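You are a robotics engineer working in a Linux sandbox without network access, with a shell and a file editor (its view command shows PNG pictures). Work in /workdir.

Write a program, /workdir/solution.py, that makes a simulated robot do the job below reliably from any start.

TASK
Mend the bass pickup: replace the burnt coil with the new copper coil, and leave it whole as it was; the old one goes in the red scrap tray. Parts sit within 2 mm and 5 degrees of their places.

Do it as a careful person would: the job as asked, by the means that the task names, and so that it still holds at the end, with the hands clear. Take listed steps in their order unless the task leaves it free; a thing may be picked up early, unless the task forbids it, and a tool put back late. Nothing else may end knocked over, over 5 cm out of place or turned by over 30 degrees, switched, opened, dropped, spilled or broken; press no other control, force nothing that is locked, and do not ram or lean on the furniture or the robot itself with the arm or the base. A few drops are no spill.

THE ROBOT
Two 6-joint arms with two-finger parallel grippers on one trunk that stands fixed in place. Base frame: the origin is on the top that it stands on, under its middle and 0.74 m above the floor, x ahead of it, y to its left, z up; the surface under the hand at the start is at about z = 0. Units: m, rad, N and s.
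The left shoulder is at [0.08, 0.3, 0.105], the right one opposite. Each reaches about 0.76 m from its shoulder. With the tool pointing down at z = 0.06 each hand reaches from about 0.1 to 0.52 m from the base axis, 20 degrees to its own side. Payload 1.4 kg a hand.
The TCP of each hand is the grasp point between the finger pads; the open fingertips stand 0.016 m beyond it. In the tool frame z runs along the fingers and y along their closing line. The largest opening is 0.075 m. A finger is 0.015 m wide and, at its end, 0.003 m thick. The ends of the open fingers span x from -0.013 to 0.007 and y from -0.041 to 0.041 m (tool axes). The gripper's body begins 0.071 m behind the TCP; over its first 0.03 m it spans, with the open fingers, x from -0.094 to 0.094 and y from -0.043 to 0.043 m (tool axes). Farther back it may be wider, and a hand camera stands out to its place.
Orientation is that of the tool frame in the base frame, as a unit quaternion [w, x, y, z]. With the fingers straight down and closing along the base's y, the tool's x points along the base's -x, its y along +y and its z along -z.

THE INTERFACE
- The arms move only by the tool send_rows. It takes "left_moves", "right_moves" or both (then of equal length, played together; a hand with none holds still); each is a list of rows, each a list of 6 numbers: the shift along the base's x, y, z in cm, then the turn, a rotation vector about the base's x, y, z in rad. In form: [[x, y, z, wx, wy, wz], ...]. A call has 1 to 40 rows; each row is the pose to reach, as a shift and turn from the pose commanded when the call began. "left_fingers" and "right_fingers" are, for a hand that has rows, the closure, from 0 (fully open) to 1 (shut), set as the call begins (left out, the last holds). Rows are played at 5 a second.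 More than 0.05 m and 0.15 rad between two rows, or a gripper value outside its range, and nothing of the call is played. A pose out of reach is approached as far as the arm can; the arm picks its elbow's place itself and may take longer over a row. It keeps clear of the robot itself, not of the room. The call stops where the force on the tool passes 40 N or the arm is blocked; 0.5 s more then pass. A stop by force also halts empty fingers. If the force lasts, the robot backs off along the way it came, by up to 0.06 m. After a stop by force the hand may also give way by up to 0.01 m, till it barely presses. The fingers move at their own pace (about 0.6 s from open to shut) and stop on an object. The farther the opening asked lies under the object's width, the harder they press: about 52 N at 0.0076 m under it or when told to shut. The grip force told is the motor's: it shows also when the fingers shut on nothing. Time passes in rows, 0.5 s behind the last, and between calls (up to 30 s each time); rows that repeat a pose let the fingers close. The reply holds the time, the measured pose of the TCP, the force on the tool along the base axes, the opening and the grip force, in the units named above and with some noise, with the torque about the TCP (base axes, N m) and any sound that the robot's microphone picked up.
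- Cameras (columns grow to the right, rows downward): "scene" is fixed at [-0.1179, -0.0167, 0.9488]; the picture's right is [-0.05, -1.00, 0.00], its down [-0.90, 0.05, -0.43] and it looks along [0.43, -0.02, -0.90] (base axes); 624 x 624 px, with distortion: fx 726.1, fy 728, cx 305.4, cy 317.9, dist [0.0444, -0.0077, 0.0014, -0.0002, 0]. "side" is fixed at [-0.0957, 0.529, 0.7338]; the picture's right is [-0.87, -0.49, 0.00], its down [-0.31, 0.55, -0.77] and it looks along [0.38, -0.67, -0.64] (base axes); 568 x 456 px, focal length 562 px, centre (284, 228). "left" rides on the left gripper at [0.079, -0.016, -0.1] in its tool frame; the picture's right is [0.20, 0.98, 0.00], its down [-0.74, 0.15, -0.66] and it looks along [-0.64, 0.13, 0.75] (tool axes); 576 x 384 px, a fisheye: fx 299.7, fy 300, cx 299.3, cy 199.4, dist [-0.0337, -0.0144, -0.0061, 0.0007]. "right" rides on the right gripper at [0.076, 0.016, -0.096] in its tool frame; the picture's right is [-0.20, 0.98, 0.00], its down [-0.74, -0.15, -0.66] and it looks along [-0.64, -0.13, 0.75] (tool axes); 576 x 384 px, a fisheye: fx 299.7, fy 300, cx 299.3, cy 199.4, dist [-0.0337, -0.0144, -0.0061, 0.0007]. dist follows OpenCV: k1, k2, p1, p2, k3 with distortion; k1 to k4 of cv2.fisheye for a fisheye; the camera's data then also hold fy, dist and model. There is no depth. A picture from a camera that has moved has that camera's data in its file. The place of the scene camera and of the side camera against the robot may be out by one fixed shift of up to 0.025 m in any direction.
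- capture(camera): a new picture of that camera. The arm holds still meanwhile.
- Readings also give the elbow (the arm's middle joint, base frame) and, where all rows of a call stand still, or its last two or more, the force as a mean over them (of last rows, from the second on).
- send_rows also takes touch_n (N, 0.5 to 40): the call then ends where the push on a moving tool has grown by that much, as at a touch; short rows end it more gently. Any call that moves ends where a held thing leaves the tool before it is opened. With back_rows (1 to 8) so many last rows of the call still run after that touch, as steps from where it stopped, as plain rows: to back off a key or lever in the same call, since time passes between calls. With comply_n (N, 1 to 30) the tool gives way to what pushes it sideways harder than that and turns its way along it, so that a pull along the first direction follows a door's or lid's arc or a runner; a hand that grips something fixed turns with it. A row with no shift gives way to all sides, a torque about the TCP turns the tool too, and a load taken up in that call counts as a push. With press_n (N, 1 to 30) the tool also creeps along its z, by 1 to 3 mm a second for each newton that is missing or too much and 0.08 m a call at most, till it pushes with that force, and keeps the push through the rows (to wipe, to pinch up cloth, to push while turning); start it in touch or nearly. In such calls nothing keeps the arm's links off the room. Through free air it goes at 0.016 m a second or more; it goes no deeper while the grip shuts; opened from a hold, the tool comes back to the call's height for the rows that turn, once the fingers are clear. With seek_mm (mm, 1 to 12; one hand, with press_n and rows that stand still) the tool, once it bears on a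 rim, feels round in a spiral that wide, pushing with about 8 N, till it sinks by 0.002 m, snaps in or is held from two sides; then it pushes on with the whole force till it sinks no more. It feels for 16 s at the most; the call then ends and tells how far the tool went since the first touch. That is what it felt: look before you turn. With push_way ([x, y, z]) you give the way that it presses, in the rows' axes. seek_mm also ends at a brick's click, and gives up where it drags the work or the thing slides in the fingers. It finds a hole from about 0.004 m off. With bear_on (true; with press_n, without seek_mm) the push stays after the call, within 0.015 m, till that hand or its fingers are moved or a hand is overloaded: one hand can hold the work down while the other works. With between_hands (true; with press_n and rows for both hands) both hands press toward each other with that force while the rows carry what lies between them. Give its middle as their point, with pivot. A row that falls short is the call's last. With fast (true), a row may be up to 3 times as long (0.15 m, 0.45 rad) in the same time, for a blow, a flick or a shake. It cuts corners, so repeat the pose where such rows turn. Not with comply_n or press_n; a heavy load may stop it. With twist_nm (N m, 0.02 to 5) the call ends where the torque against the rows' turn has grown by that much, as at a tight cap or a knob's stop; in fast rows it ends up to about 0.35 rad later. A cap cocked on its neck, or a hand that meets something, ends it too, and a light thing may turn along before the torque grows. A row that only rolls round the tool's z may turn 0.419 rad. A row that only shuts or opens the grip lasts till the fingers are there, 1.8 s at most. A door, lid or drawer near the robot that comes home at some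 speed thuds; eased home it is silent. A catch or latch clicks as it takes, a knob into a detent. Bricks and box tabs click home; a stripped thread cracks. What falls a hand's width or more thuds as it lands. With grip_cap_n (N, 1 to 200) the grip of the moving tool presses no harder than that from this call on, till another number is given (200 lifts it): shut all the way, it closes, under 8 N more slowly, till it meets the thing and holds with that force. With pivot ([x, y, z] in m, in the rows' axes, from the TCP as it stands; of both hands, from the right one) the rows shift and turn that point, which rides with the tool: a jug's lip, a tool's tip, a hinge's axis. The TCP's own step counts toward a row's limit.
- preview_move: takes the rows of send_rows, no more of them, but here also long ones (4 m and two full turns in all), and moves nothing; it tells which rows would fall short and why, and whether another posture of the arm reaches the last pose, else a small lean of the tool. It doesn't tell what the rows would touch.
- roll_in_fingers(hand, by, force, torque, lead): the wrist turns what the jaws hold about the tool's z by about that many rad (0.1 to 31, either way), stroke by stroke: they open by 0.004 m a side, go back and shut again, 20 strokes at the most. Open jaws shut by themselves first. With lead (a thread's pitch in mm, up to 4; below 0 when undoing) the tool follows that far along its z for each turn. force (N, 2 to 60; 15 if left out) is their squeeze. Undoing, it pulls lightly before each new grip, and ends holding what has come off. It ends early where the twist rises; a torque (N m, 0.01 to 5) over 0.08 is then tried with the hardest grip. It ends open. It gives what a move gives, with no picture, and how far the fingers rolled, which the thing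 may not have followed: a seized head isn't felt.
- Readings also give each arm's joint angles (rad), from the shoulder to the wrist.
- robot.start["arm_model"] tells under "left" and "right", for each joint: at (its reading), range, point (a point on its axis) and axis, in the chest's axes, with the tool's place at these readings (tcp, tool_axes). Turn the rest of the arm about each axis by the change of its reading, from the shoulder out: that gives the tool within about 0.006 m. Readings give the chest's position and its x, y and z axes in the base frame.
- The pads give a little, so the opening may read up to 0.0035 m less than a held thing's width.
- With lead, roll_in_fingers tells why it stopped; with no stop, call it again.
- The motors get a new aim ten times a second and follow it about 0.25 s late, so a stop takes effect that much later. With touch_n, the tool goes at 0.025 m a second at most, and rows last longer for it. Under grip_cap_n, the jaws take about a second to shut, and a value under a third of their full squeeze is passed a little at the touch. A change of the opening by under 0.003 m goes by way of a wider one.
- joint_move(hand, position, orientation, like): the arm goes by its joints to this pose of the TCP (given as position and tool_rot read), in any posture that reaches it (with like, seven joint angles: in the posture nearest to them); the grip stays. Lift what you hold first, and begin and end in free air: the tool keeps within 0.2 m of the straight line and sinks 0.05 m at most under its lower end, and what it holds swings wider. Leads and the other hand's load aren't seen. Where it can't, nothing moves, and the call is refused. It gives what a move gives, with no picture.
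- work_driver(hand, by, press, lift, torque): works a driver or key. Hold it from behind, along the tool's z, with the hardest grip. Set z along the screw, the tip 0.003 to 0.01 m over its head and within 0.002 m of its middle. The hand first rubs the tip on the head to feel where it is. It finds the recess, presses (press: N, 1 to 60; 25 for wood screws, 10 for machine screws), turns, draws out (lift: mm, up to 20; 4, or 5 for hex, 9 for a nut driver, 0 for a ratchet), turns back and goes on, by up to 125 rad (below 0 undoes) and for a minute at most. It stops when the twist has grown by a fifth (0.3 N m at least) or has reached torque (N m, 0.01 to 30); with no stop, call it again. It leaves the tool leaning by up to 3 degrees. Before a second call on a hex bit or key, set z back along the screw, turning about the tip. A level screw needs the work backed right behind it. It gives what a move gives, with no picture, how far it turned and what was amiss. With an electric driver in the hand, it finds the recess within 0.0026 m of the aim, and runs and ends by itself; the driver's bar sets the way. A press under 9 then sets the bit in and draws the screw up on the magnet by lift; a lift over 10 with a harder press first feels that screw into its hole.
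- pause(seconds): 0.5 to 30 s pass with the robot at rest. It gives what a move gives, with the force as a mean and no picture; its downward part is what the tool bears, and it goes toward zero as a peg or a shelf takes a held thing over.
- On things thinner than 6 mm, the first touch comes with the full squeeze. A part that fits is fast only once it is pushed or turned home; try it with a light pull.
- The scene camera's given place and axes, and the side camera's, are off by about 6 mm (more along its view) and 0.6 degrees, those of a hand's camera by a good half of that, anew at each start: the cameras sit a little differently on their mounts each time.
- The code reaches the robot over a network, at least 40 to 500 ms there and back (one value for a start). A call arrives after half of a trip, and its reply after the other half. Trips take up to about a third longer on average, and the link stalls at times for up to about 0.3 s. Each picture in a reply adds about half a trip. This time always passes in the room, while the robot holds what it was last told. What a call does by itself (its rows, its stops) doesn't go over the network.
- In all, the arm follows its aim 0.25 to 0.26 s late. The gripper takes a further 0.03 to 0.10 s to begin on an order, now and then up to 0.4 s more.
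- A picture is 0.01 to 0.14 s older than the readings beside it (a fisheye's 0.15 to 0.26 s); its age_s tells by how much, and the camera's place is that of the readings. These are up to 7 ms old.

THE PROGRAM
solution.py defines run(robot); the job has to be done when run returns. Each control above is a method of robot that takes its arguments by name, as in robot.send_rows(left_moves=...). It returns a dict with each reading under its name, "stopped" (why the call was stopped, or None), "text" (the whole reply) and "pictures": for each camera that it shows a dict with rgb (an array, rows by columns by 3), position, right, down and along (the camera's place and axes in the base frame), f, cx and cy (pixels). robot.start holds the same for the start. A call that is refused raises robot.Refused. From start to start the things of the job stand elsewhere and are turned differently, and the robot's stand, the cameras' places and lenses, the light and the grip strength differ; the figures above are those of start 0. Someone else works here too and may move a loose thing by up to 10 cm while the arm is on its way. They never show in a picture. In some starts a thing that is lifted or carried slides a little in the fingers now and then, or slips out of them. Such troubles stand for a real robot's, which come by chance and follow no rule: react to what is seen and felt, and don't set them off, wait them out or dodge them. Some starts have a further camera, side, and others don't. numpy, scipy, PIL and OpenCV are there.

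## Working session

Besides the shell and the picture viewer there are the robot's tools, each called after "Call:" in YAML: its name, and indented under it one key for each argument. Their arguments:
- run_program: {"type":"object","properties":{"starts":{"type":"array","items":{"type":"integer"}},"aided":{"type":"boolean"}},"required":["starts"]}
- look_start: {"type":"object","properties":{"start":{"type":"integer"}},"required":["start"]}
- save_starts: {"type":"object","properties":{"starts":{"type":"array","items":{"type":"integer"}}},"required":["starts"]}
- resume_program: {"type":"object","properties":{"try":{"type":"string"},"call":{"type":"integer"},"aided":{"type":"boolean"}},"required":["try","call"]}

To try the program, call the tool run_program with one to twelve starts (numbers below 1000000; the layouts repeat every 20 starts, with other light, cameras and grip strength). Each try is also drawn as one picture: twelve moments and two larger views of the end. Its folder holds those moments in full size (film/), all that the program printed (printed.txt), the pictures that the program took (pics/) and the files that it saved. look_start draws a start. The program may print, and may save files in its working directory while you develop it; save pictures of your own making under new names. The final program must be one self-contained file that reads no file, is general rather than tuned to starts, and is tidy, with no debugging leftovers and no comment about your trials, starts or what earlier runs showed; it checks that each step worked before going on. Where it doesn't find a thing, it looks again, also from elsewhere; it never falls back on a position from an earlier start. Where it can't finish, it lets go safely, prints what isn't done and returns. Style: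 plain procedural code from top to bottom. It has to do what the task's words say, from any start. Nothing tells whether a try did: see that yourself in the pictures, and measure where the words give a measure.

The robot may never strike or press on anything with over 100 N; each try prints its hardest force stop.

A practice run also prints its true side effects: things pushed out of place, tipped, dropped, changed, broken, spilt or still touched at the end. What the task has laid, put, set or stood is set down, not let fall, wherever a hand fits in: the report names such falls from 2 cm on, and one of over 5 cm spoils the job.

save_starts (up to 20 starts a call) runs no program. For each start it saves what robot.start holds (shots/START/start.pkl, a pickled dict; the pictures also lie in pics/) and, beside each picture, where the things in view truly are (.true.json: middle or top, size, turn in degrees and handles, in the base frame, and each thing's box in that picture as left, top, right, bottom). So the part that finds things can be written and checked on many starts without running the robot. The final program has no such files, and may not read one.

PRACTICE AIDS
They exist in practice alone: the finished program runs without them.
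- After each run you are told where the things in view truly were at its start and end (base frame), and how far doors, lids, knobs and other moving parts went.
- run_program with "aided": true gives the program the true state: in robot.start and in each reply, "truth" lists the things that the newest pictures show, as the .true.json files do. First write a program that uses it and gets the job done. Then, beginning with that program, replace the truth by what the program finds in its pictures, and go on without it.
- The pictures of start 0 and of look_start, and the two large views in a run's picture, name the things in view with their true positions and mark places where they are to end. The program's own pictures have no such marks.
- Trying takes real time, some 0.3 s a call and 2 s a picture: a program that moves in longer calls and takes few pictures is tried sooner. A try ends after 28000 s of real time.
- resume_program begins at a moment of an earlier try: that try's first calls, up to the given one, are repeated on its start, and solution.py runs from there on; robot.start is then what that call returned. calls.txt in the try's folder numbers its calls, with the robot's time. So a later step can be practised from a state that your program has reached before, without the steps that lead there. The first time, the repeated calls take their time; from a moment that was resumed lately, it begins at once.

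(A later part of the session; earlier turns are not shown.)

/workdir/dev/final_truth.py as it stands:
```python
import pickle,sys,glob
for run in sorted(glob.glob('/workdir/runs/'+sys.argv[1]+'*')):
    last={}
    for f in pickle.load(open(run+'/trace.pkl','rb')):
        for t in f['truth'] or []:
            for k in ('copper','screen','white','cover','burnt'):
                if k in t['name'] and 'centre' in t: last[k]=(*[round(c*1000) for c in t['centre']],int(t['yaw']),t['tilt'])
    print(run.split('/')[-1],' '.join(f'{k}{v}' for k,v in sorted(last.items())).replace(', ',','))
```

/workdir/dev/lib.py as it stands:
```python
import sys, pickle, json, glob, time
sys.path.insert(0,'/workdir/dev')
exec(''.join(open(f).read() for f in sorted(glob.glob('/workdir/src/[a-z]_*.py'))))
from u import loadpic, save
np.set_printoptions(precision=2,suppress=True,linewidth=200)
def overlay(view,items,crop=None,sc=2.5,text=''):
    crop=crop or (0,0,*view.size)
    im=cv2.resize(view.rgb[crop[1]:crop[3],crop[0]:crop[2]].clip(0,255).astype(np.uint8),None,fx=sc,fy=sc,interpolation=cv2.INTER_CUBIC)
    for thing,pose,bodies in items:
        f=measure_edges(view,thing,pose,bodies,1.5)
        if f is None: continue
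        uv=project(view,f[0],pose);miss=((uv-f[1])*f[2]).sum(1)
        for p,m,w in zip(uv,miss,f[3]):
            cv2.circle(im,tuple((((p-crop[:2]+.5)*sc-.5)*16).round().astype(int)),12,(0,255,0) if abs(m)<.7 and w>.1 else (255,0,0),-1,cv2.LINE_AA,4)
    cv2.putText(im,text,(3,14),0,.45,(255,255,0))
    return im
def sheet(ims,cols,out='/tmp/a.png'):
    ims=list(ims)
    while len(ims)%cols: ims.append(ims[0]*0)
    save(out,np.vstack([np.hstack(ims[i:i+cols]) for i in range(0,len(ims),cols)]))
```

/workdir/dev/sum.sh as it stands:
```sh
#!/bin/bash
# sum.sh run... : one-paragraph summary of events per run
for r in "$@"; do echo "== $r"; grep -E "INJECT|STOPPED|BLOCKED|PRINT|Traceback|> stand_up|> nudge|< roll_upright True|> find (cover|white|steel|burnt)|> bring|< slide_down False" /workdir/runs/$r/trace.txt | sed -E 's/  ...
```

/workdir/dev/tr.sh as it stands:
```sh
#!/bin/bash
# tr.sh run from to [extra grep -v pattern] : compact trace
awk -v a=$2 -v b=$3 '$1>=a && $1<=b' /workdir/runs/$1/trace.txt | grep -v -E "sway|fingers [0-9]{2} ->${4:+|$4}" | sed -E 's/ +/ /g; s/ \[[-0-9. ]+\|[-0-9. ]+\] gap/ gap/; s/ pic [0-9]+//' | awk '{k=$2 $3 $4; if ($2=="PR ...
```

```bash
cd /workdir; python3 dev/final_truth.py 033; dev/sum.sh 033_start130 033_start136 033_start139; W=175 dev/tr.sh 033_start130 150 250 "see (holder|white|cover|copper)" | head -110
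```

```text
033_start124 burnt(281,-274,10,179,0) copper(269,-115,30,-90,0) cover(269,-115,39,-90,0) screen(269,-115,40,-90,0) white(269,-115,44,-90,0)
033_start125 burnt(282,-276,10,180,0) copper(269,-115,30,-90,0) cover(269,-115,39,-90,0) screen(269,-115,40,-90,0) white(269,-115,44,-90,0)
033_start127 burnt(283,-277,10,180,0) copper(269,-115,30,-90,0) cover(269,-115,40,-90,0) screen(269,-115,40,-90,0) white(269,-115,44,-90,0)
033_start128 burnt(332,-376,10,180,0) copper(319,-215,30,-90,0) cover(319,-215,40,-90,0) screen(319,-215,40,-90,0) white(319,-215,44,-90,0)
033_start129 burnt(283,-275,10,-180,0) copper(269,-115,30,-90,0) cover(269,-115,39,-90,0) screen(269,-115,40,-90,0) white(269,-115,44,-90,0)
033_start130 burnt(283,-275,10,180,0) copper(269,-115,31,-91,0) cover(370,-134,14,-90,0) screen(222,-105,11,-90,90) white(187,-122,7,-88,0)
033_start131 burnt(177,-109,10,-88,0) copper(269,-115,31,-90,0) cover(269,-115,40,-90,0) screen(269,-115,40,-90,0) white(269,-115,44,-90,0)
033_start133 burnt(282,-276,10,179,0) copper(269,-115,31,-90,0) cover(269,-115,39,-90,0) screen(269,-115,40,-90,0) white(269,-115,44,-90,0)
033_start135 burnt(284,-275,10,180,0) copper(269,-115,30,-90,0) cover(269,-115,40,-90,0) screen(269,-115,40,-90,0) white(269,-115,44,-90,0)
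033_start136 burnt(334,-327,10,180,0) copper(319,-165,30,-90,0) cover(319,-165,39,-90,0) screen(319,-165,40,-90,0) white(319,-165,44,-90,0)
033_start137 burnt(282,-276,10,180,0) copper(269,-115,30,-90,0) cover(269,-115,39,-90,0) screen(269,-115,40,-90,0) white(269,-115,44,-90,0)
033_start139 burnt(334,-275,10,180,0) copper(319,-115,31,-90,0) cover(319,-115,39,-90,0) screen(319,-115,40,-90,0) white(319,-115,44,-90,0)
== 033_start130
23 cover park | 38 white park | 54 screen park | 71 burnt scrap | 88 copper fit | 100 STOPPED the held thing left the tool | 100 PRINT The copper is not in the finge | 108 > stand_up copper [161.75 -24.34 0.0 | 151 < roll_upright True | 183 screen fit | 196 STOPPED the held thing left the tool | 196 PRINT The screen is not in the finge | 210 > nudge screen | 223 > find screen | (x2) 253 > stand_up screen [ 257.17 -119.05 2 | 264 STOPPED the force on the tool passed | 270 > find screen | (x2) 307 > stand_up screen [ 257.17 -119.05 2 | 326 > nudge screen | (x4) 418 > stand_up screen [ 262.95 -115.02 1 | 424 > nudge screen | (x2) 452 > find screen | (x2) 488 PRINT Stopped: the screen could not  | 
== 033_start136
23 cover park | 39 white park | 54 screen park | 69 burnt scrap | 76 STOPPED the held thing left the tool; | 76 PRINT The burnt is not in the fingers | 95 copper fit | 126 screen fit | 137 STOPPED the held thing left the tool | 137 PRINT The screen is not in the finge | 169 white fit | 189 cover fit | 224 burnt scrap | 227 PRINT The pickup is mended and the b | 
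== 033_start139
21 cover park | 37 white park | 55 screen park | 73 burnt scrap | 92 copper fit | 122 screen fit | 162 white fit | 195 cover fit | 230 burnt scrap | 233 PRINT The pickup is mended and the b | 
150 TEXT ["right hand out of reach, approached as far as the arm can: row 15 (row 15: the arm would meet the robot's body; short by 0.004 m and 0.0 rad)"]
150 move (158.7 18.4 28.6 h-48.0 t44.5) gap 15.5 t 269
151 move (224.7 24.3 95.0 h-49.3 t0.0) gap 15.5 t 273
151 < roll_upright True
152 > locate copper coil
154 move (224.7 24.3 95.0 h-49.3 t0.0) gap 30.7 t 277
155 > take copper coil
157 move (226.0 21.6 95.0 h-48.0 t0.0) gap 40.6 t 280
158 > choose_grip copper coil
159 < choose_grip (array([[ 0.66, 0.75, 0.01, 212.22]
160 move (212.3 39.2 47.8 h-48.3 t0.0) gap 40.6 t 284
162 move (209.0 40.3 33.4 h-48.0 t0.0) gap 40.6 t 286
163 move (209.0 40.3 19.7 h-48.0 t0.0) gap 40.6 t 287
164 fingers 0 -> 20.1
165 move (209.0 40.3 58.4 h-48.0 t0.0) gap 20.1 t 292
166 > fit view
167 move (273.4 -116.2 76.8 h-90.2 t0.3) gap 20.1 t 296
167 > line_up 55.0
175 < line_up True
175 > slide_down copper coil
178 < slide_down True
182 move (275.2 -116.7 69.4 h-90.0 t0.5) gap 40.9 t 335
182 > locate copper coil
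183 > bring steel screen fit is_fitted
183 > take steel screen
185 move (376.3 -54.8 95.0 h-91.0 t0.0) gap 40.9 t 340
186 see steel screen None 26/94 true [370, -30, 4] -91.0 0
186 see steel screen (377.3 -34.9 0.0 h88.8 t0.0) 74/99 42/81 39/79 true [370, -30, 4] -91.0 0
186 > choose_grip steel screen
187 < choose_grip (array([[ -0.02, 1. , -0. , 377.27]
188 move (377.3 -34.9 43.0 h-91.2 t0.0) gap 40.9 t 344
189 see steel screen (376.1 -31.6 -1.3 h89.2 t0.3) 82/100 true [370, -30, 4] -91.0 0
190 move (376.1 -31.7 27.7 h-90.8 t0.0) gap 40.9 t 346
192 move (376.1 -31.7 17.0 h-90.8 t0.0) gap 40.9 t 351
193 fingers 0 -> 21.1
194 move (376.1 -31.7 56.6 h-90.8 t0.0) gap 21.1 t 356
195 see steel screen (376.0 -33.6 32.8 h89.1 t0.6) grip[0.24 0.23 -17.69 | 0.3 1.1 -0.0] true [369, -30, 37] -91.0 1
195 > fit view
196 STOPPED stopped in row 15 (right hand): the held thing left the tool; the commanded pose is now the measured one
196 PRINT The steel screen is not in the fingers.
196 move (274.6 -117.9 75.3 h-90.2 t0.9) gap 0.7 t 360
197 > locate steel screen
198 see steel screen None 46/0 true [250, -116, 32] -90.0 43
198 see steel screen None 44/0 true [250, -116, 32] -90.0 43
198 see steel screen* None 49/11 true [250, -116, 32] -90.0 43
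199 move (273.1 -144.5 95.0 h-90.5 t0.0) gap 41.9 t 365
200 see steel screen None 53/0 true [250, -116, 32] -90.0 43
200 see steel screen None 40/0 true [250, -116, 32] -90.0 43
200 see steel screen* None 44/9 true [250, -116, 32] -90.0 43
200 see steel screen (258.3 -94.9 -0.5 h89.4 t0.2) 33/95 30/99 31/72 true [250, -116, 32] -90.0 43
200 see steel screen* (259.5 -116.5 0.2 h89.3 t0.0) 59/90 65/75 55/80 true [250, -116, 32] -90.0 43
200 see steel screen (258.4 -114.9 20.8 h89.5 t39.7) 71/100 71/100 70/100 true [250, -116, 32] -90.0 43
200 see steel screen* (217.1 -140.8 2.4 h95.5 t25.7) 74/88 72/89 72/88 true [250, -116, 32] -90.0 43
201 move (254.3 -103.3 95.0 h139.5 t0.0) gap 41.9 t 378
202 see steel screen None 31/0 true [250, -116, 32] -90.0 43
202 see steel screen None 32/0 true [250, -116, 32] -90.0 43
202 see steel screen* None 58/7 true [250, -116, 32] -90.0 43
202 see steel screen None 26/95 25/96 18/75 true [250, -116, 32] -90.0 43
202 see steel screen* (248.7 -118.1 0.0 h89.5 t0.0) 63/94 54/98 49/93 true [250, -116, 32] -90.0 43
202 see steel screen (257.8 -117.9 24.2 h88.3 t39.4) 68/96 67/96 65/96 true [250, -116, 32] -90.0 43
202 see steel screen* (235.6 -122.8 -6.0 h88.0 t41.0) 93/80 89/81 64/94 true [250, -116, 32] -90.0 43
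203 move (254.0 -135.4 95.0 h-140.5 t0.0) gap 41.9 t 389
204 see steel screen None 30/0 true [250, -116, 32] -90.0 43
204 see steel screen None 36/0 true [250, -116, 32] -90.0 43
204 see steel screen* None 56/43 true [250, -116, 32] -90.0 43
204 see steel screen None 29/99 27/93 21/86 true [250, -116, 32] -90.0 43
204 see steel screen* (250.0 -117.5 -0.5 h89.6 t0.1) 59/93 43/97 56/74 true [250, -116, 32] -90.0 43
204 see steel screen (257.2 -119.1 28.8 h90.2 t38.0) 73/99 73/99 72/99 true [250, -116, 32] -90.0 43
204 see steel screen* (235.6 -116.9 2.3 h90.0 t38.7) 97/81 81/74 61/93 true [250, -116, 32] -90.0 43
204 > take steel screen
206 move (257.3 -144.1 95.0 h-89.8 t0.0) gap 41.9 t 401
207 see burnt coil None 0/0/0 true [283, -275, 10] 180.0 0
207 see burnt coil None 52/48/16 45/44/16 38/39/15 true [283, -275, 10] 180.0 0
207 see steel screen (257.7 -116.9 27.6 h89.9 t42.5) 78/100 true [250, -116, 32] -90.0 43
207 > choose_grip steel screen
208 < choose_grip (array([[ -0. , 0.74, -0.68, 257
209 move (255.4 -117.0 74.2 h-90.1 t0.0) gap 41.9 t 405
210 see steel screen (257.9 -118.0 29.5 h89.5 t43.6) 72/100 true [250, -116, 32] -90.0 43
210 > nudge steel screen
211 fingers 0 -> 0.0
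212 move (255.5 -118.0 74.2 h-90.5 t0.0) gap 0.0 t 410
213 move (255.5 -118.0 47.9 h-90.5 t0.0) gap 0.0 t 412
215 move (259.6 -120.1 74.6 h-90.3 t1.7) gap 0.0 t 416
216 > locate steel screen
217 see steel screen None 34/0 true [252, -116, 33] -90.0 54
217 see steel screen None 31/51 true [252, -116, 33] -90.0 54
217 see steel screen* (270.1 -117.5 30.2 h90.0 t42.3) 56/71 rel[-1.23 -4.47 29.98 | 42.3 -0.1 0.4] true [252, -116, 33] -90.0 54
218 move (269.7 -143.1 95.0 h-90.5 t0.0) gap 41.9 t 420
219 see steel screen None 41/0 true [252, -116, 33] -90.0 54
219 see steel screen None 29/49 true [252, -116, 33] -90.0 54
219 see steel screen* (270.1 -117.7 27.4 h89.6 t50.5) 81/77 rel[-2.04 -6.03 27.40 | 50.5 1.0 -0.4] true [252, -116, 33] -90.0 54
219 see steel screen (261.7 -107.5 0.1 h89.1 t0.1) 38/97 34/87 32/90 true [252, -116, 33] -90.0 54
219 see steel screen* (267.3 -112.2 0.5 h89.6 t0.0) 83/99 78/89 56/82 rel[-7.48 -8.94 0.43 | -0.0 -0.1 0.1] true [252, -116, 33] -90.0 54
219 see steel screen (262.2 -105.3 -1.6 h88.5 t13.5) 43/99 41/99 40/99 true [252, -116, 33] -90.0 54
219 see steel screen* (266.0 -116.1 6.6 h89.4 t2.8) 89/99 88/99 88/99 rel[-3.64 -10.22 6.52 | -2.0 -2.0 -0.2] true [252, -116, 33] -90.0 54
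220 move (250.9 -101.9 95.0 h139.5 t0.0) gap 41.9 t 434
221 see steel screen None 35/0 true [252, -116, 33] -90.0 54
221 see steel screen None 29/50 true [252, -116, 33] -90.0 54
221 see steel screen* (270.7 -116.3 32.3 h89.3 t41.7) 55/88 rel[0.63 -3.17 32.00 | 41.6 -1.0 0.0] true [252, -116, 33] -90.0 54
221 see steel screen None 28/99 28/98 24/89 true [252, -116, 33] -90.0 54
221 see steel screen* (253.4 -118.0 -0.3 h89.7 t0.1) 53/95 58/74 56/70 true [252, -116, 33] -90.0 54
221 see steel screen (260.7 -119.0 24.8 h88.2 t19.7) 53/99 53/99 53/99 rel[3.52 -13.22 24.50 | 19.3 -4.1 -0.7] true [252, -116, 33] -90.0 54
221 see steel screen* (240.7 -118.4 1.1 h89.9 t34.3) 94/81 91/81 69/88 true [252, -116, 33] -90.0 54
222 move (250.6 -134.0 95.0 h-140.5 t0.0) gap 41.9 t 447
223 see steel screen None 29/0 true [252, -116, 33] -90.0 54
223 see steel screen None 33/48 true [252, -116, 33] -90.0 54
223 see steel screen* (272.8 -116.0 30.8 h88.7 t46.9) 56/87 rel[-1.35 -1.40 30.45 | 46.8 -2.3 -0.1] true [252, -116, 33] -90.0 54
223 see steel screen (272.0 -116.8 0.1 h92.2 t0.1) 32/96 20/93 20/89 rel[-0.38 -2.15 -0.26 | -0.0 -0.2 2.5] true [252, -116, 33] -90.0 54
223 see steel screen* (254.4 -116.4 -0.8 h89.4 t0.1) 62/94 55/79 56/70 true [252, -116, 33] -90.0 54
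223 see steel screen (259.0 -118.0 31.0 h89.7 t25.4) 53/100 53/99 51/99 true [252, -116, 33] -90.0 54
```

```bash
cd /workdir && RAW=1 python3 dev/show.py 033_start130 3 1.3 120,20,440,300 200 202 204 219 221 223; W=165 dev/tr.sh 033_start130 224 345 "see (holder|white|cover|copper|burnt)|see steel screen\*? (pic [0-9]+ )?None|choose_grip" | awk '{k=$1 $2; if ($2=="see" && k==p) {n++; if(n>0) next} else n=0; p=k; print}' | head -90
```

```text
224 see steel screen (165.7 -106.4 -9.8 h91.6 t0.1) 50/99 45/100 30/96 true [252, -116, 33] -90.0 54
225 move (166.4 -131.4 115.0 h-88.4 t0.0) gap 41.9 t 461
227 move (170.0 -230.0 140.0 h-147.5 t0.0) gap 41.9 t 466
228 see steel screen (192.2 -125.4 11.4 h91.7 t0.6) 42/80 21/95 19/93 true [252, -116, 33] -90.0 54
229 see steel screen (230.4 -100.6 11.9 h89.5 t0.3) 54/100 50/98 31/99 true [252, -116, 33] -90.0 54
230 move (330.0 -330.0 140.0 h173.7 t0.0) gap 41.9 t 473
231 see steel screen (496.4 -134.0 -5.0 h87.5 t0.4) 49/97 46/100 45/99 true [252, -116, 33] -90.0 54
232 see steel screen (230.8 -100.7 10.1 h89.5 t0.5) 54/100 48/87 33/96 true [252, -116, 33] -90.0 54
233 move (380.0 -170.0 140.0 h-157.9 t0.0) gap 41.9 t 480
234 see steel screen (497.8 -23.0 -9.2 h83.4 t0.2) 34/92 32/92 30/90 true [252, -116, 33] -90.0 54
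235 see steel screen (231.2 -100.8 9.1 h89.4 t0.4) 54/100 50/92 39/100 true [252, -116, 33] -90.0 54
236 move (330.0 -10.0 140.0 h-133.0 t0.0) gap 41.9 t 488
237 see steel screen (499.1 15.7 0.5 h87.6 t0.8) 34/100 30/97 29/99 true [252, -116, 33] -90.0 54
238 see steel screen (165.9 -106.5 -10.6 h91.8 t0.1) 50/91 40/99 33/98 true [252, -116, 33] -90.0 54
239 move (166.6 -131.5 115.0 h-88.2 t0.0) gap 41.9 t 496
241 move (190.0 30.0 140.0 h-111.5 t0.0) gap 41.9 t 501
242 see steel screen (253.7 -115.8 34.1 h85.3 t0.2) 55/100 26/88 21/93 true [252, -116, 33] -90.0 54
243 move (251.6 -140.7 115.0 h-94.7 t0.0) gap 41.9 t 506
245 see steel screen (165.8 -106.5 -10.3 h91.9 t0.1) 49/100 43/96 33/93 true [252, -116, 33] -90.0 54
246 move (166.6 -131.5 115.0 h-88.1 t0.0) gap 41.9 t 512
248 move (230.0 -400.0 140.0 h149.5 t0.0) gap 41.9 t 520
250 see steel screen (231.0 -100.7 9.6 h89.6 t0.5) 54/100 52/98 31/99 true [252, -116, 33] -90.0 54
250 < find False
250 > find steel screen
251 see steel screen* (451.9 -199.4 11.3 h168.4 t0.1) 87/97 79/95 76/97 true [252, -116, 33] -90.0 54
252 move (427.4 -194.3 115.0 h168.4 t0.0) gap 41.9 t 530
253 see steel screen* (562.8 -229.9 -0.2 h167.2 t0.1) 80/100 64/100 60/100 true [252, -116, 33] -90.0 54
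253 < find True
253 > stand_up steel screen [ 257.17 -119.05 28.77]
253 > top_direction steel screen [ 257.17 -119.05 28.77]
253 < top_direction [ 305.62 -110.81 -28.94]
253 > take steel screen
255 move (538.4 -224.3 95.0 h167.2 t0.0) gap 27.1 t 538
261 move (554.6 -228.0 59.8 h167.2 t16.0) gap 27.1 t 543
262 > locate steel screen
264 STOPPED stopped in row 21 (right hand): the force on the tool passed its limit at 40 N (the readings are from after the stop); the commanded pose is now the meas
265 move (538.4 -224.3 95.0 h167.2 t0.0) gap 27.1 t 554
266 see steel screen* (575.9 -261.3 -0.0 h163.3 t0.0) 61/100 58/100 55/100 true [252, -116, 33] -90.0 54
267 move (542.9 -245.0 95.0 h-142.8 t0.0) gap 27.7 t 563
268 see steel screen* (543.9 -247.6 -0.1 h-0.2 t0.0) 58/90 51/98 55/90 true [252, -116, 33] -90.0 54
269 move (551.4 -207.6 95.0 h117.2 t0.0) gap 26.7 t 575
270 see steel screen* (626.7 -296.0 -0.3 h89.1 t0.0) 49/100 48/100 47/100 true [252, -116, 33] -90.0 54
270 > find steel screen
271 see steel screen (230.1 -100.6 12.4 h89.4 t0.4) 55/100 49/93 30/100 true [252, -116, 33] -90.0 54
272 move (170.0 -230.0 140.0 h-147.5 t0.0) gap 27.1 t 588
274 see steel screen (232.0 -100.9 7.1 h89.3 t0.2) 55/100 50/99 41/99 true [252, -116, 33] -90.0 54
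275 move (330.0 -330.0 140.0 h173.7 t0.0) gap 27.1 t 595
276 see steel screen (529.1 -206.6 -10.5 h89.4 t0.3) 37/100 36/100 30/100 true [252, -116, 33] -90.0 54
277 see steel screen (230.9 -100.7 10.0 h89.4 t0.4) 54/100 50/86 32/96 true [252, -116, 33] -90.0 54
278 move (380.0 -170.0 140.0 h-157.9 t0.0) gap 27.1 t 602
280 see steel screen (231.5 -100.8 8.6 h89.4 t0.4) 55/100 51/88 34/96 true [252, -116, 33] -90.0 54
281 move (330.0 -10.0 140.0 h-133.0 t0.0) gap 27.1 t 609
282 see steel screen (522.9 -25.7 -3.1 h89.3 t0.6) 33/100 32/100 33/96 true [252, -116, 33] -90.0 54
283 see steel screen (165.8 -106.5 -10.3 h91.9 t0.1) 51/91 43/99 39/96 true [252, -116, 33] -90.0 54
284 move (166.6 -131.5 115.0 h-88.1 t0.0) gap 27.1 t 617
286 move (190.0 30.0 140.0 h-111.5 t0.0) gap 27.1 t 622
287 see steel screen (258.2 -118.8 28.0 h88.2 t0.1) 40/100 27/88 22/93 true [252, -116, 33] -90.0 54
288 move (257.4 -143.8 115.0 h-91.8 t0.0) gap 27.1 t 627
290 see steel screen (165.7 -106.4 -9.8 h92.0 t0.1) 51/100 35/90 33/93 true [252, -116, 33] -90.0 54
291 move (166.5 -131.4 115.0 h-88.0 t0.0) gap 27.1 t 633
293 move (230.0 -400.0 140.0 h149.5 t0.0) gap 27.1 t 641
295 see steel screen (231.1 -100.8 9.3 h89.6 t0.5) 54/99 51/96 31/99 true [252, -116, 33] -90.0 54
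295 < find False
295 > find steel screen
296 see steel screen* (85.5 -295.3 8.4 h150.6 t0.3) 81/94 66/100 61/91 true [252, -116, 33] -90.0 54
297 TEXT ["right hand out of reach, approached as far as the arm can: row 8 (row 8: the arm would meet the robot's body; short by 0.009 m and 0.0 rad)"]
298 move (162.2 -300.8 108.2 h150.0 t1.9) gap 27.1 t 651
299 TEXT ["right hand out of reach, approached as far as the arm can: row 5 (row 5: the arm would meet the robot's body; short by 0.006 m and 0.035 rad)"]
300 move (173.9 -261.2 132.6 h150.0 t0.8) gap 27.1 t 654
301 TEXT ["right hand out of reach, approached as far as the arm can: row 4 (row 4: the arm would meet the robot's body; short by 0.014 m and 0.035 rad)"]
302 move (174.4 -233.0 124.6 h149.3 t1.1) gap 27.1 t 658
302 move (63.8 -283.0 115.0 h150.6 t0.0) gap 27.1 t 658
303 see steel screen* (23.3 -409.4 0.0 h130.9 t0.0) 36/85 38/72 30/85 true [252, -116, 33] -90.0 54
304 move (170.0 -230.0 140.0 h-147.5 t0.0) gap 27.1 t 663
305 see steel screen* (263.4 -210.5 -7.0 h0.2 t0.1) 56/93 52/99 68/75 true [252, -116, 33] -90.0 54
306 move (238.4 -210.6 115.0 h-179.8 t0.0) gap 27.1 t 667
307 see steel screen* (255.8 -116.6 -0.8 h89.1 t0.2) 62/93 53/89 50/81 true [252, -116, 33] -90.0 54
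307 < find True
307 > stand_up steel screen [ 257.17 -119.05 28.77]
307 > top_direction steel screen [ 257.17 -119.05 28.77]
307 < top_direction [ -1.36 2.41 -29.6 ]
307 > take steel screen
309 move (255.4 -141.6 95.0 h-90.9 t0.0) gap 27.1 t 675
310 see steel screen* (253.7 -115.2 -1.2 h89.0 t0.3) 54/95 true [252, -116, 33] -90.0 54
312 move (255.8 -116.6 74.4 h-90.9 t0.0) gap 27.1 t 678
313 see steel screen* (253.8 -115.5 -1.3 h89.5 t0.3) 61/91 true [252, -116, 33] -90.0 54
313 > locate steel screen
314 see steel screen* (255.9 -116.6 -1.5 h89.8 t0.3) 36/94 true [252, -116, 33] -90.0 54
315 move (255.4 -141.6 95.0 h-90.9 t0.0) gap 27.1 t 681
316 see steel screen* (254.6 -118.3 -0.9 h89.6 t0.2) 57/92 true [252, -116, 33] -90.0 54
```

View /tmp/a.png

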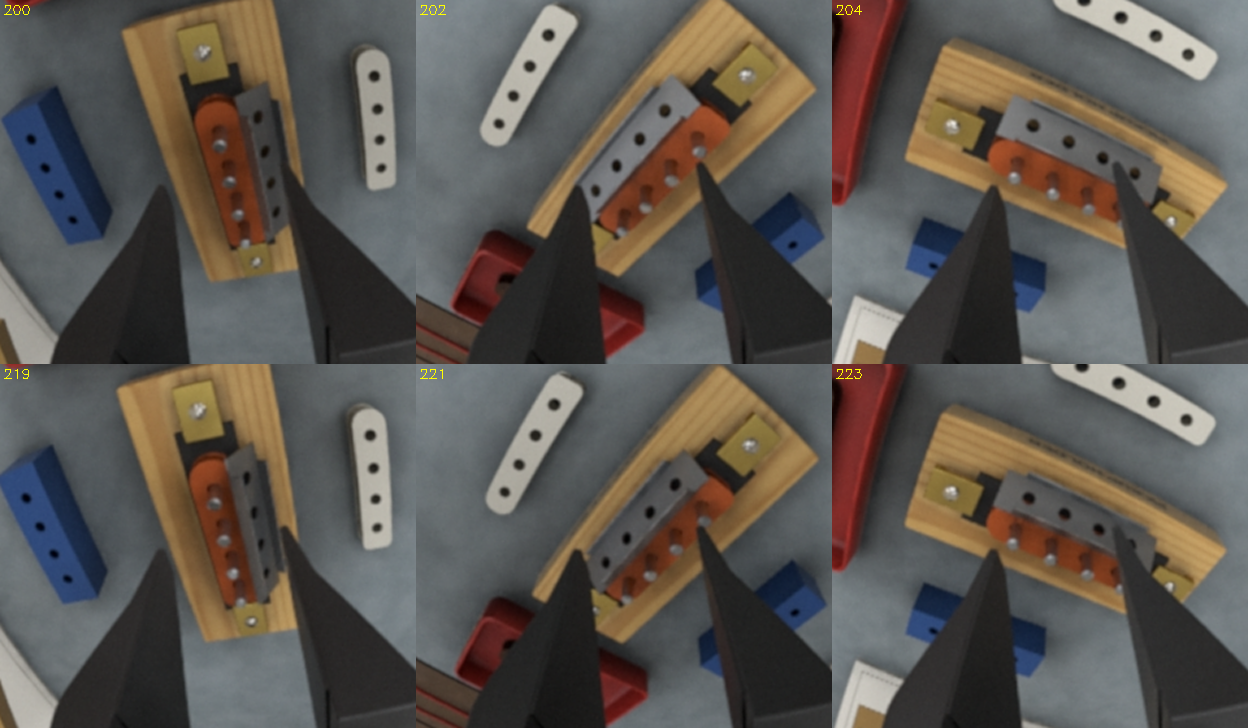

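```bash
cd /workdir && cat dev/inject.py dev/plan.py dev/plan_screen.py dev/mkresume.py dev/resume.py; grep -n "\.width" src/*.py | cut -c1-170
```

```text
# dev only: own drops to test recoveries. _PLAN(robot) -> {part name: [travel number with that part, place, turn, error of the noted place]}
_travel0=travel
_DROPS={}
def _drop(part,rel,turn,err):
    """carry the held part to a pose relative to the holder and open the fingers"""
    ends=END_FOR_END if arm.grip[0,0]<0 else np.eye(4)
    goal=HOLDER.pose@frame(rel)@frame(turn=(0,0,turn[2]*DEG))@frame(turn=(turn[0]*DEG,0,0))@ends
    _log('INJECT',part.name,np.round(rel),np.round(turn))
    _travel0(goal@inv(arm.grip))
    p=held_pose()
    set_fingers(60); glide(raised(arm.tool,25)); set_fingers(0)
    part.pose,arm.held=level(*(p[:3,3]+[*err,0]),heading_of(p)),None
def travel(goal):
    d=_DROPS.get(arm.held.name) if arm.held is not None and not arm.held.toppled else None
    if d:
        d[0]-=1
        if d[0]==0: _drop(arm.held,*d[1:]); return False
    return _travel0(goal)
_run1=run
def run(robot):
    _DROPS.update(_PLAN(robot))
    _run1(robot)

def _PLAN(robot):
    rng=np.random.default_rng(int(robot.start['pictures']['scene']['rgb'][::40,::40].sum()))
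    plan={}
    for name in rng.permutation(['cover','white coil','steel screen','copper coil','burnt coil'])[:2]:
        y=rng.choice([-1,1])*rng.uniform(30,110)
        plan[name]=[1 if name in('copper coil','burnt coil') else rng.integers(1,3),(rng.uniform(-40,40),y,np.clip(84-abs(y),42,59)),(rng.uniform(-35,35),0,rng.uniform(-15,15)),rng.uniform(-60,60,2)]
    return plan

def _PLAN(robot):
    rng=np.random.default_rng(int(robot.start['pictures']['scene']['rgb'][::40,::40].sum()))
    y=rng.choice([-1,1])*rng.uniform(44,62)
    return {'steel screen':[1,(rng.uniform(-40,40),y,42),(np.sign(y)*rng.uniform(-26,-12),0,rng.uniform(-15,15)),rng.uniform(-40,40,2)]}
_bring0=bring
def bring(part,*a):
    _bring0(part,*a)
    if part is SCREEN: raise Unfinished('test over')
# mkresume.py run call partname [goal] -> dev/resume.py : wrapper that restores the program's state at that call
import sys,pickle,base64,re,numpy as np
run,call,name=sys.argv[1],int(sys.argv[2]),sys.argv[3]; goal=sys.argv[4] if len(sys.argv)>4 else 'park,is_parked'
F=[f for f in pickle.load(open(f'/workdir/runs/{run}/trace.pkl','rb')) if f['pic'][0]<=call and f['pic'][1]=='right']
s=pickle.load(open('/workdir/shots/%s/start.pkl'%run.split('start')[1],'rb'))
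last=open(f'/workdir/runs/{run}/trace.txt').read().strip().split('\n')[-1]
off,play,_=[[float(x)/1000 for x in g.split()] for g in re.findall(r'\[([^\]]*)\]',last)]
f=F[-1]; poses={}
for g in F:
    if g['pose'] is not None and not g['toppled'] and g['pose'][2,3]<12: poses[g['thing']]=g['pose'].tolist()
st=dict(model={'right':s['arm_model']['right']},chest=list(s['chest position']),off=off,play=play,mount=(np.linalg.inv(f['tool'])@f['place']).tolist(),holder=f['holder'].tolist(),poses=poses,stack=[n for n in f['stack'] if n!=name])
open('/workdir/dev/resume.py','w').write(f"""
_ST={st!r}
def _run(robot):
    robot.start=dict(robot.start); robot.start['arm_model']=_ST['model']; robot.start['chest position']=_ST['chest']
    start_arm(robot); arm.offsets=np.array(_ST['off']); arm.play=np.array(_ST['play']); arm.mount=np.array(_ST['mount']); arm.held=None
    read(robot.start); send([arm.joints])
    HOLDER.pose=np.array(_ST['holder']); HOLDER.reversed=False; HOLDER.known=True
    stack[:]=[p for n in _ST['stack'] for p in PARTS if p.name==n]
    for p in PARTS+[TRAY]: p.pose=seat_of(p) if is_in(p,stack) or p.name not in _ST['poses'] else np.array(_ST['poses'][p.name])
    part=[p for p in PARTS if p.name=={name!r}][0]
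    origin=part.pose; part.pose=level(*arm.tool[:2,3],0,heading_of(arm.tool))
    set_fingers(part.width+20); locate(part); bring(part,{goal}); print('done')
""")

_ST={'model': {'right': {'at': [0.0096, 0.45256, 0.0, 1.28718, 1.42332, 1.55788, 0.01518], 'range': [[-2.58309, 3.01942], [-1.53589, 2.05949], [0.0, 0.0], [0.03491, 3.05433], [-1.53589, 1.53589], [0.03491, 3.10669], [-2.05949, 2.05949]], 'point': [[0.06, -0.3, -0.0409], [0.08, -0.2998, 0.0], [0.08, -0.2998, 0.0], [0.1954, -0.2987, 0.2375], [0.447, -0.2963, 0.2554], [0.4849, -0.2959, 0.1806], [0.4447, -0.2959, 0.1461]], 'axis': [[0.0, 0.0, 1.0], [-0.0096, 1.0, 0.0], [0.0, 0.0, 0.0], [-0.0096, 1.0, 0.0], [-0.0096, 1.0, 0.0], [-0.9997, -0.0095, 0.0214], [-0.0215, 0.0127, -0.9997]], 'slides': [False, False, False, False, False, False, False], 'tcp': [0.3979, -0.294, 0.0161], 'tool_axes': [[-0.9998, 0.0057, 0.0215], [0.006, 0.9999, 0.0125], [-0.0215, 0.0127, -0.9997]]}}, 'chest': [0.0001, -0.0001, 0.1049], 'off': [0.0, -0.00588, 0.01043, -0.02185, 0.03083, -0.04967], 'play': [0.0094, 0.018969999999999997, 0.01651, 0.01184, 0.01293, 0.01282], 'mount': [[-0.2051616348759654, -0.7413493616186524, -0.6389912578452358, 79.56258464339354], [0.9787210258481804, -0.15788419747545054, -0.1310638537134419, 17.669599477198062], [-0.0037225176569831322, -0.6522834538873027, 0.7579659877904444, -97.87638015552203], [0.0, 0.0, 0.0, 1.0]], 'holder': [[-0.009697409054281125, 0.9999492354759331, -0.0027361887236105153, 272.1759479227179], [-0.999952943889181, -0.009698097773806645, -0.00023855173333646484, -121.51774912087656], [-0.000265075449140377, 0.0027337466354719732, 0.9999962281750564, 0.39606896746170744], [0.0, 0.0, 0.0, 1.0]], 'poses': {'holder': [[-0.009697409054281125, 0.9999492354759331, -0.0027361887236105153, 272.1759479227179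], [-0.999952943889181, -0.009698097773806645, -0.00023855173333646484, -121.51774912087656], [-0.000265075449140377, 0.0027337466354719732, 0.9999962281750564, 0.39606896746170744], [0.0, 0.0, 0.0, 1.0]], 'scrap tray': [[0.9998907227798681, 0.013745077300646467, -0.005441998599097646, 284.92616448655195], [-0.013723065083231754, 0.9998975845246518, 0.004061766424739125, -282.3193534748516], [0.005497270547709428, -0.003986641665237113, 0.999976943086569, -0.867140277449613], [0.0, 0.0, 0.0, 1.0]], 'copper coil': [[0.2209061758806767, 0.975294682773915, -0.0008620966909843664, 208.20899821733633], [-0.9752723691609447, 0.2208949190840426, -0.007017169946128245, 35.003344642327775], [-0.00665337575778231, 0.0023909152605662877, 0.9999750077453148, 0.36697973474421663], [0.0, 0.0, 0.0, 1.0]], 'cover': [[-0.0044778985621004895, 0.9999705023854963, 0.006240415320012394, 171.4037275910735], [-0.9999897077683988, -0.004473255086698799, -0.0007578563195187291, -121.55890521856482], [-0.0007299189949918567, -0.006243744695936008, 0.9999802412400117, -0.21349837998473373], [0.0, 0.0, 0.0, 1.0]], 'white coil': [[-0.01695124578829538, 0.9998549148277198, 0.0016746823808544177, 374.3868190681739], [-0.9998368276736659, -0.016940433778736348, -0.006272139256147828, -119.90208950792658], [-0.006242859415770038, -0.0017807296931838998, 0.9999789276320149, -1.0188417060326072], [0.0, 0.0, 0.0, 1.0]], 'steel screen': [[-0.014690025877707253, 0.9998694803552018, -0.0067249828200580345, 434.37450183034827], [-0.9998891512611768, -0.014705972648598914, -0.0023279945579018258, -116.37321020548468], [-0.002426588122293162, 0.006690039063894752, 0.9999746772030825, -1.766652761921887], [0.0, 0.0, 0.0, 1.0]], 'burnt coil': [[-0.9999527255217031, -0.009703007304811459, -0.0006311663491269766, 283.41917856214116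], [0.009700884644533319, -0.9999475546078752, 0.0032834236466709986, -280.9385107094734], [-0.0006629923309889596, 0.0032771455525867975, 0.9999944103634758, 2.745812170839756], [0.0, 0.0, 0.0, 1.0]]}, 'stack': ['copper coil']}
def _run(robot):
    robot.start=dict(robot.start); robot.start['arm_model']=_ST['model']; robot.start['chest position']=_ST['chest']
    start_arm(robot); arm.offsets=np.array(_ST['off']); arm.play=np.array(_ST['play']); arm.mount=np.array(_ST['mount']); arm.held=None
    read(robot.start); send([arm.joints])
    HOLDER.pose=np.array(_ST['holder']); HOLDER.reversed=False; HOLDER.known=True
    stack[:]=[p for n in _ST['stack'] for p in PARTS if p.name==n]
    for p in PARTS+[TRAY]: p.pose=seat_of(p) if is_in(p,stack) or p.name not in _ST['poses'] else np.array(_ST['poses'][p.name])
    part=[p for p in PARTS if p.name=='steel screen'][0]
    origin=part.pose; part.pose=level(*arm.tool[:2,3],0,heading_of(arm.tool))
    set_fingers(part.width+20); locate(part); bring(part,park,is_parked); print('done')
src/c_vision.py:176:    beyond = np.maximum(x - thing.length / 2, y - thing.width / 2)
src/c_vision.py:187:    half, free = int((np.hypot(thing.length, thing.width) / 2 + 12) / cell), int(radius / cell) + 1
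src/c_vision.py:209:    y = 0.36 * thing.width if thing is HOLDER else 0.27 * thing.width
src/e_look.py:130:    if arm.held is not None and not -4 < arm.gap - arm.held.width < 2:
src/e_look.py:185:    rim = box_points(-thing.length / 2, thing.length / 2, thing.width / 2 + 14, 0, 0)
src/f_job.py:37:    return raised(grip, max(part.bite + 20, 6 - clearance(around, part.width + 20, part).min()))
src/f_job.py:51:        if clearance([grip @ frame(shift)], part.width + spare, part)[0] > 0.3:
src/f_job.py:52:            return grip @ frame(shift), part.width + spare
src/f_job.py:62:              if abs(across) < 2 * part.width]
src/f_job.py:70:                 + np.minimum(clearance(after, part.width + 20, part), 2).max())
src/f_job.py:127:    set_fingers(part.width + 20)
src/f_job.py:153:    set_fingers(part.width + 20)
src/f_job.py:194:    tilted = frame((0, part.width / 2, -1.5), (tilt * DEG, 0, 0)) @ frame((0, part.width / 2, 0))
src/f_job.py:204:                set_fingers(part.width + spare)
src/f_job.py:232:    near_side = [(part.width / 2, part.height / 2 + z) for z in (-3, 0, 3)]
src/f_job.py:325:    return (np.abs(corners[:, :2]) < [TRAY.length / 2, TRAY.width / 2]).all() and corners[:, 2].min() < TRAY.height / 2
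src/f_job.py:345:        if arm.gap < part.width + 15:
src/f_job.py:346:            set_fingers(part.width + 20)
```

Call:
save_starts:
  starts: [130]

```text
shots/130: start.pkl, pics/000_scene.true.json, pics/000_right.true.json, pics/000_left.true.json, pics/000_side.true.json
```

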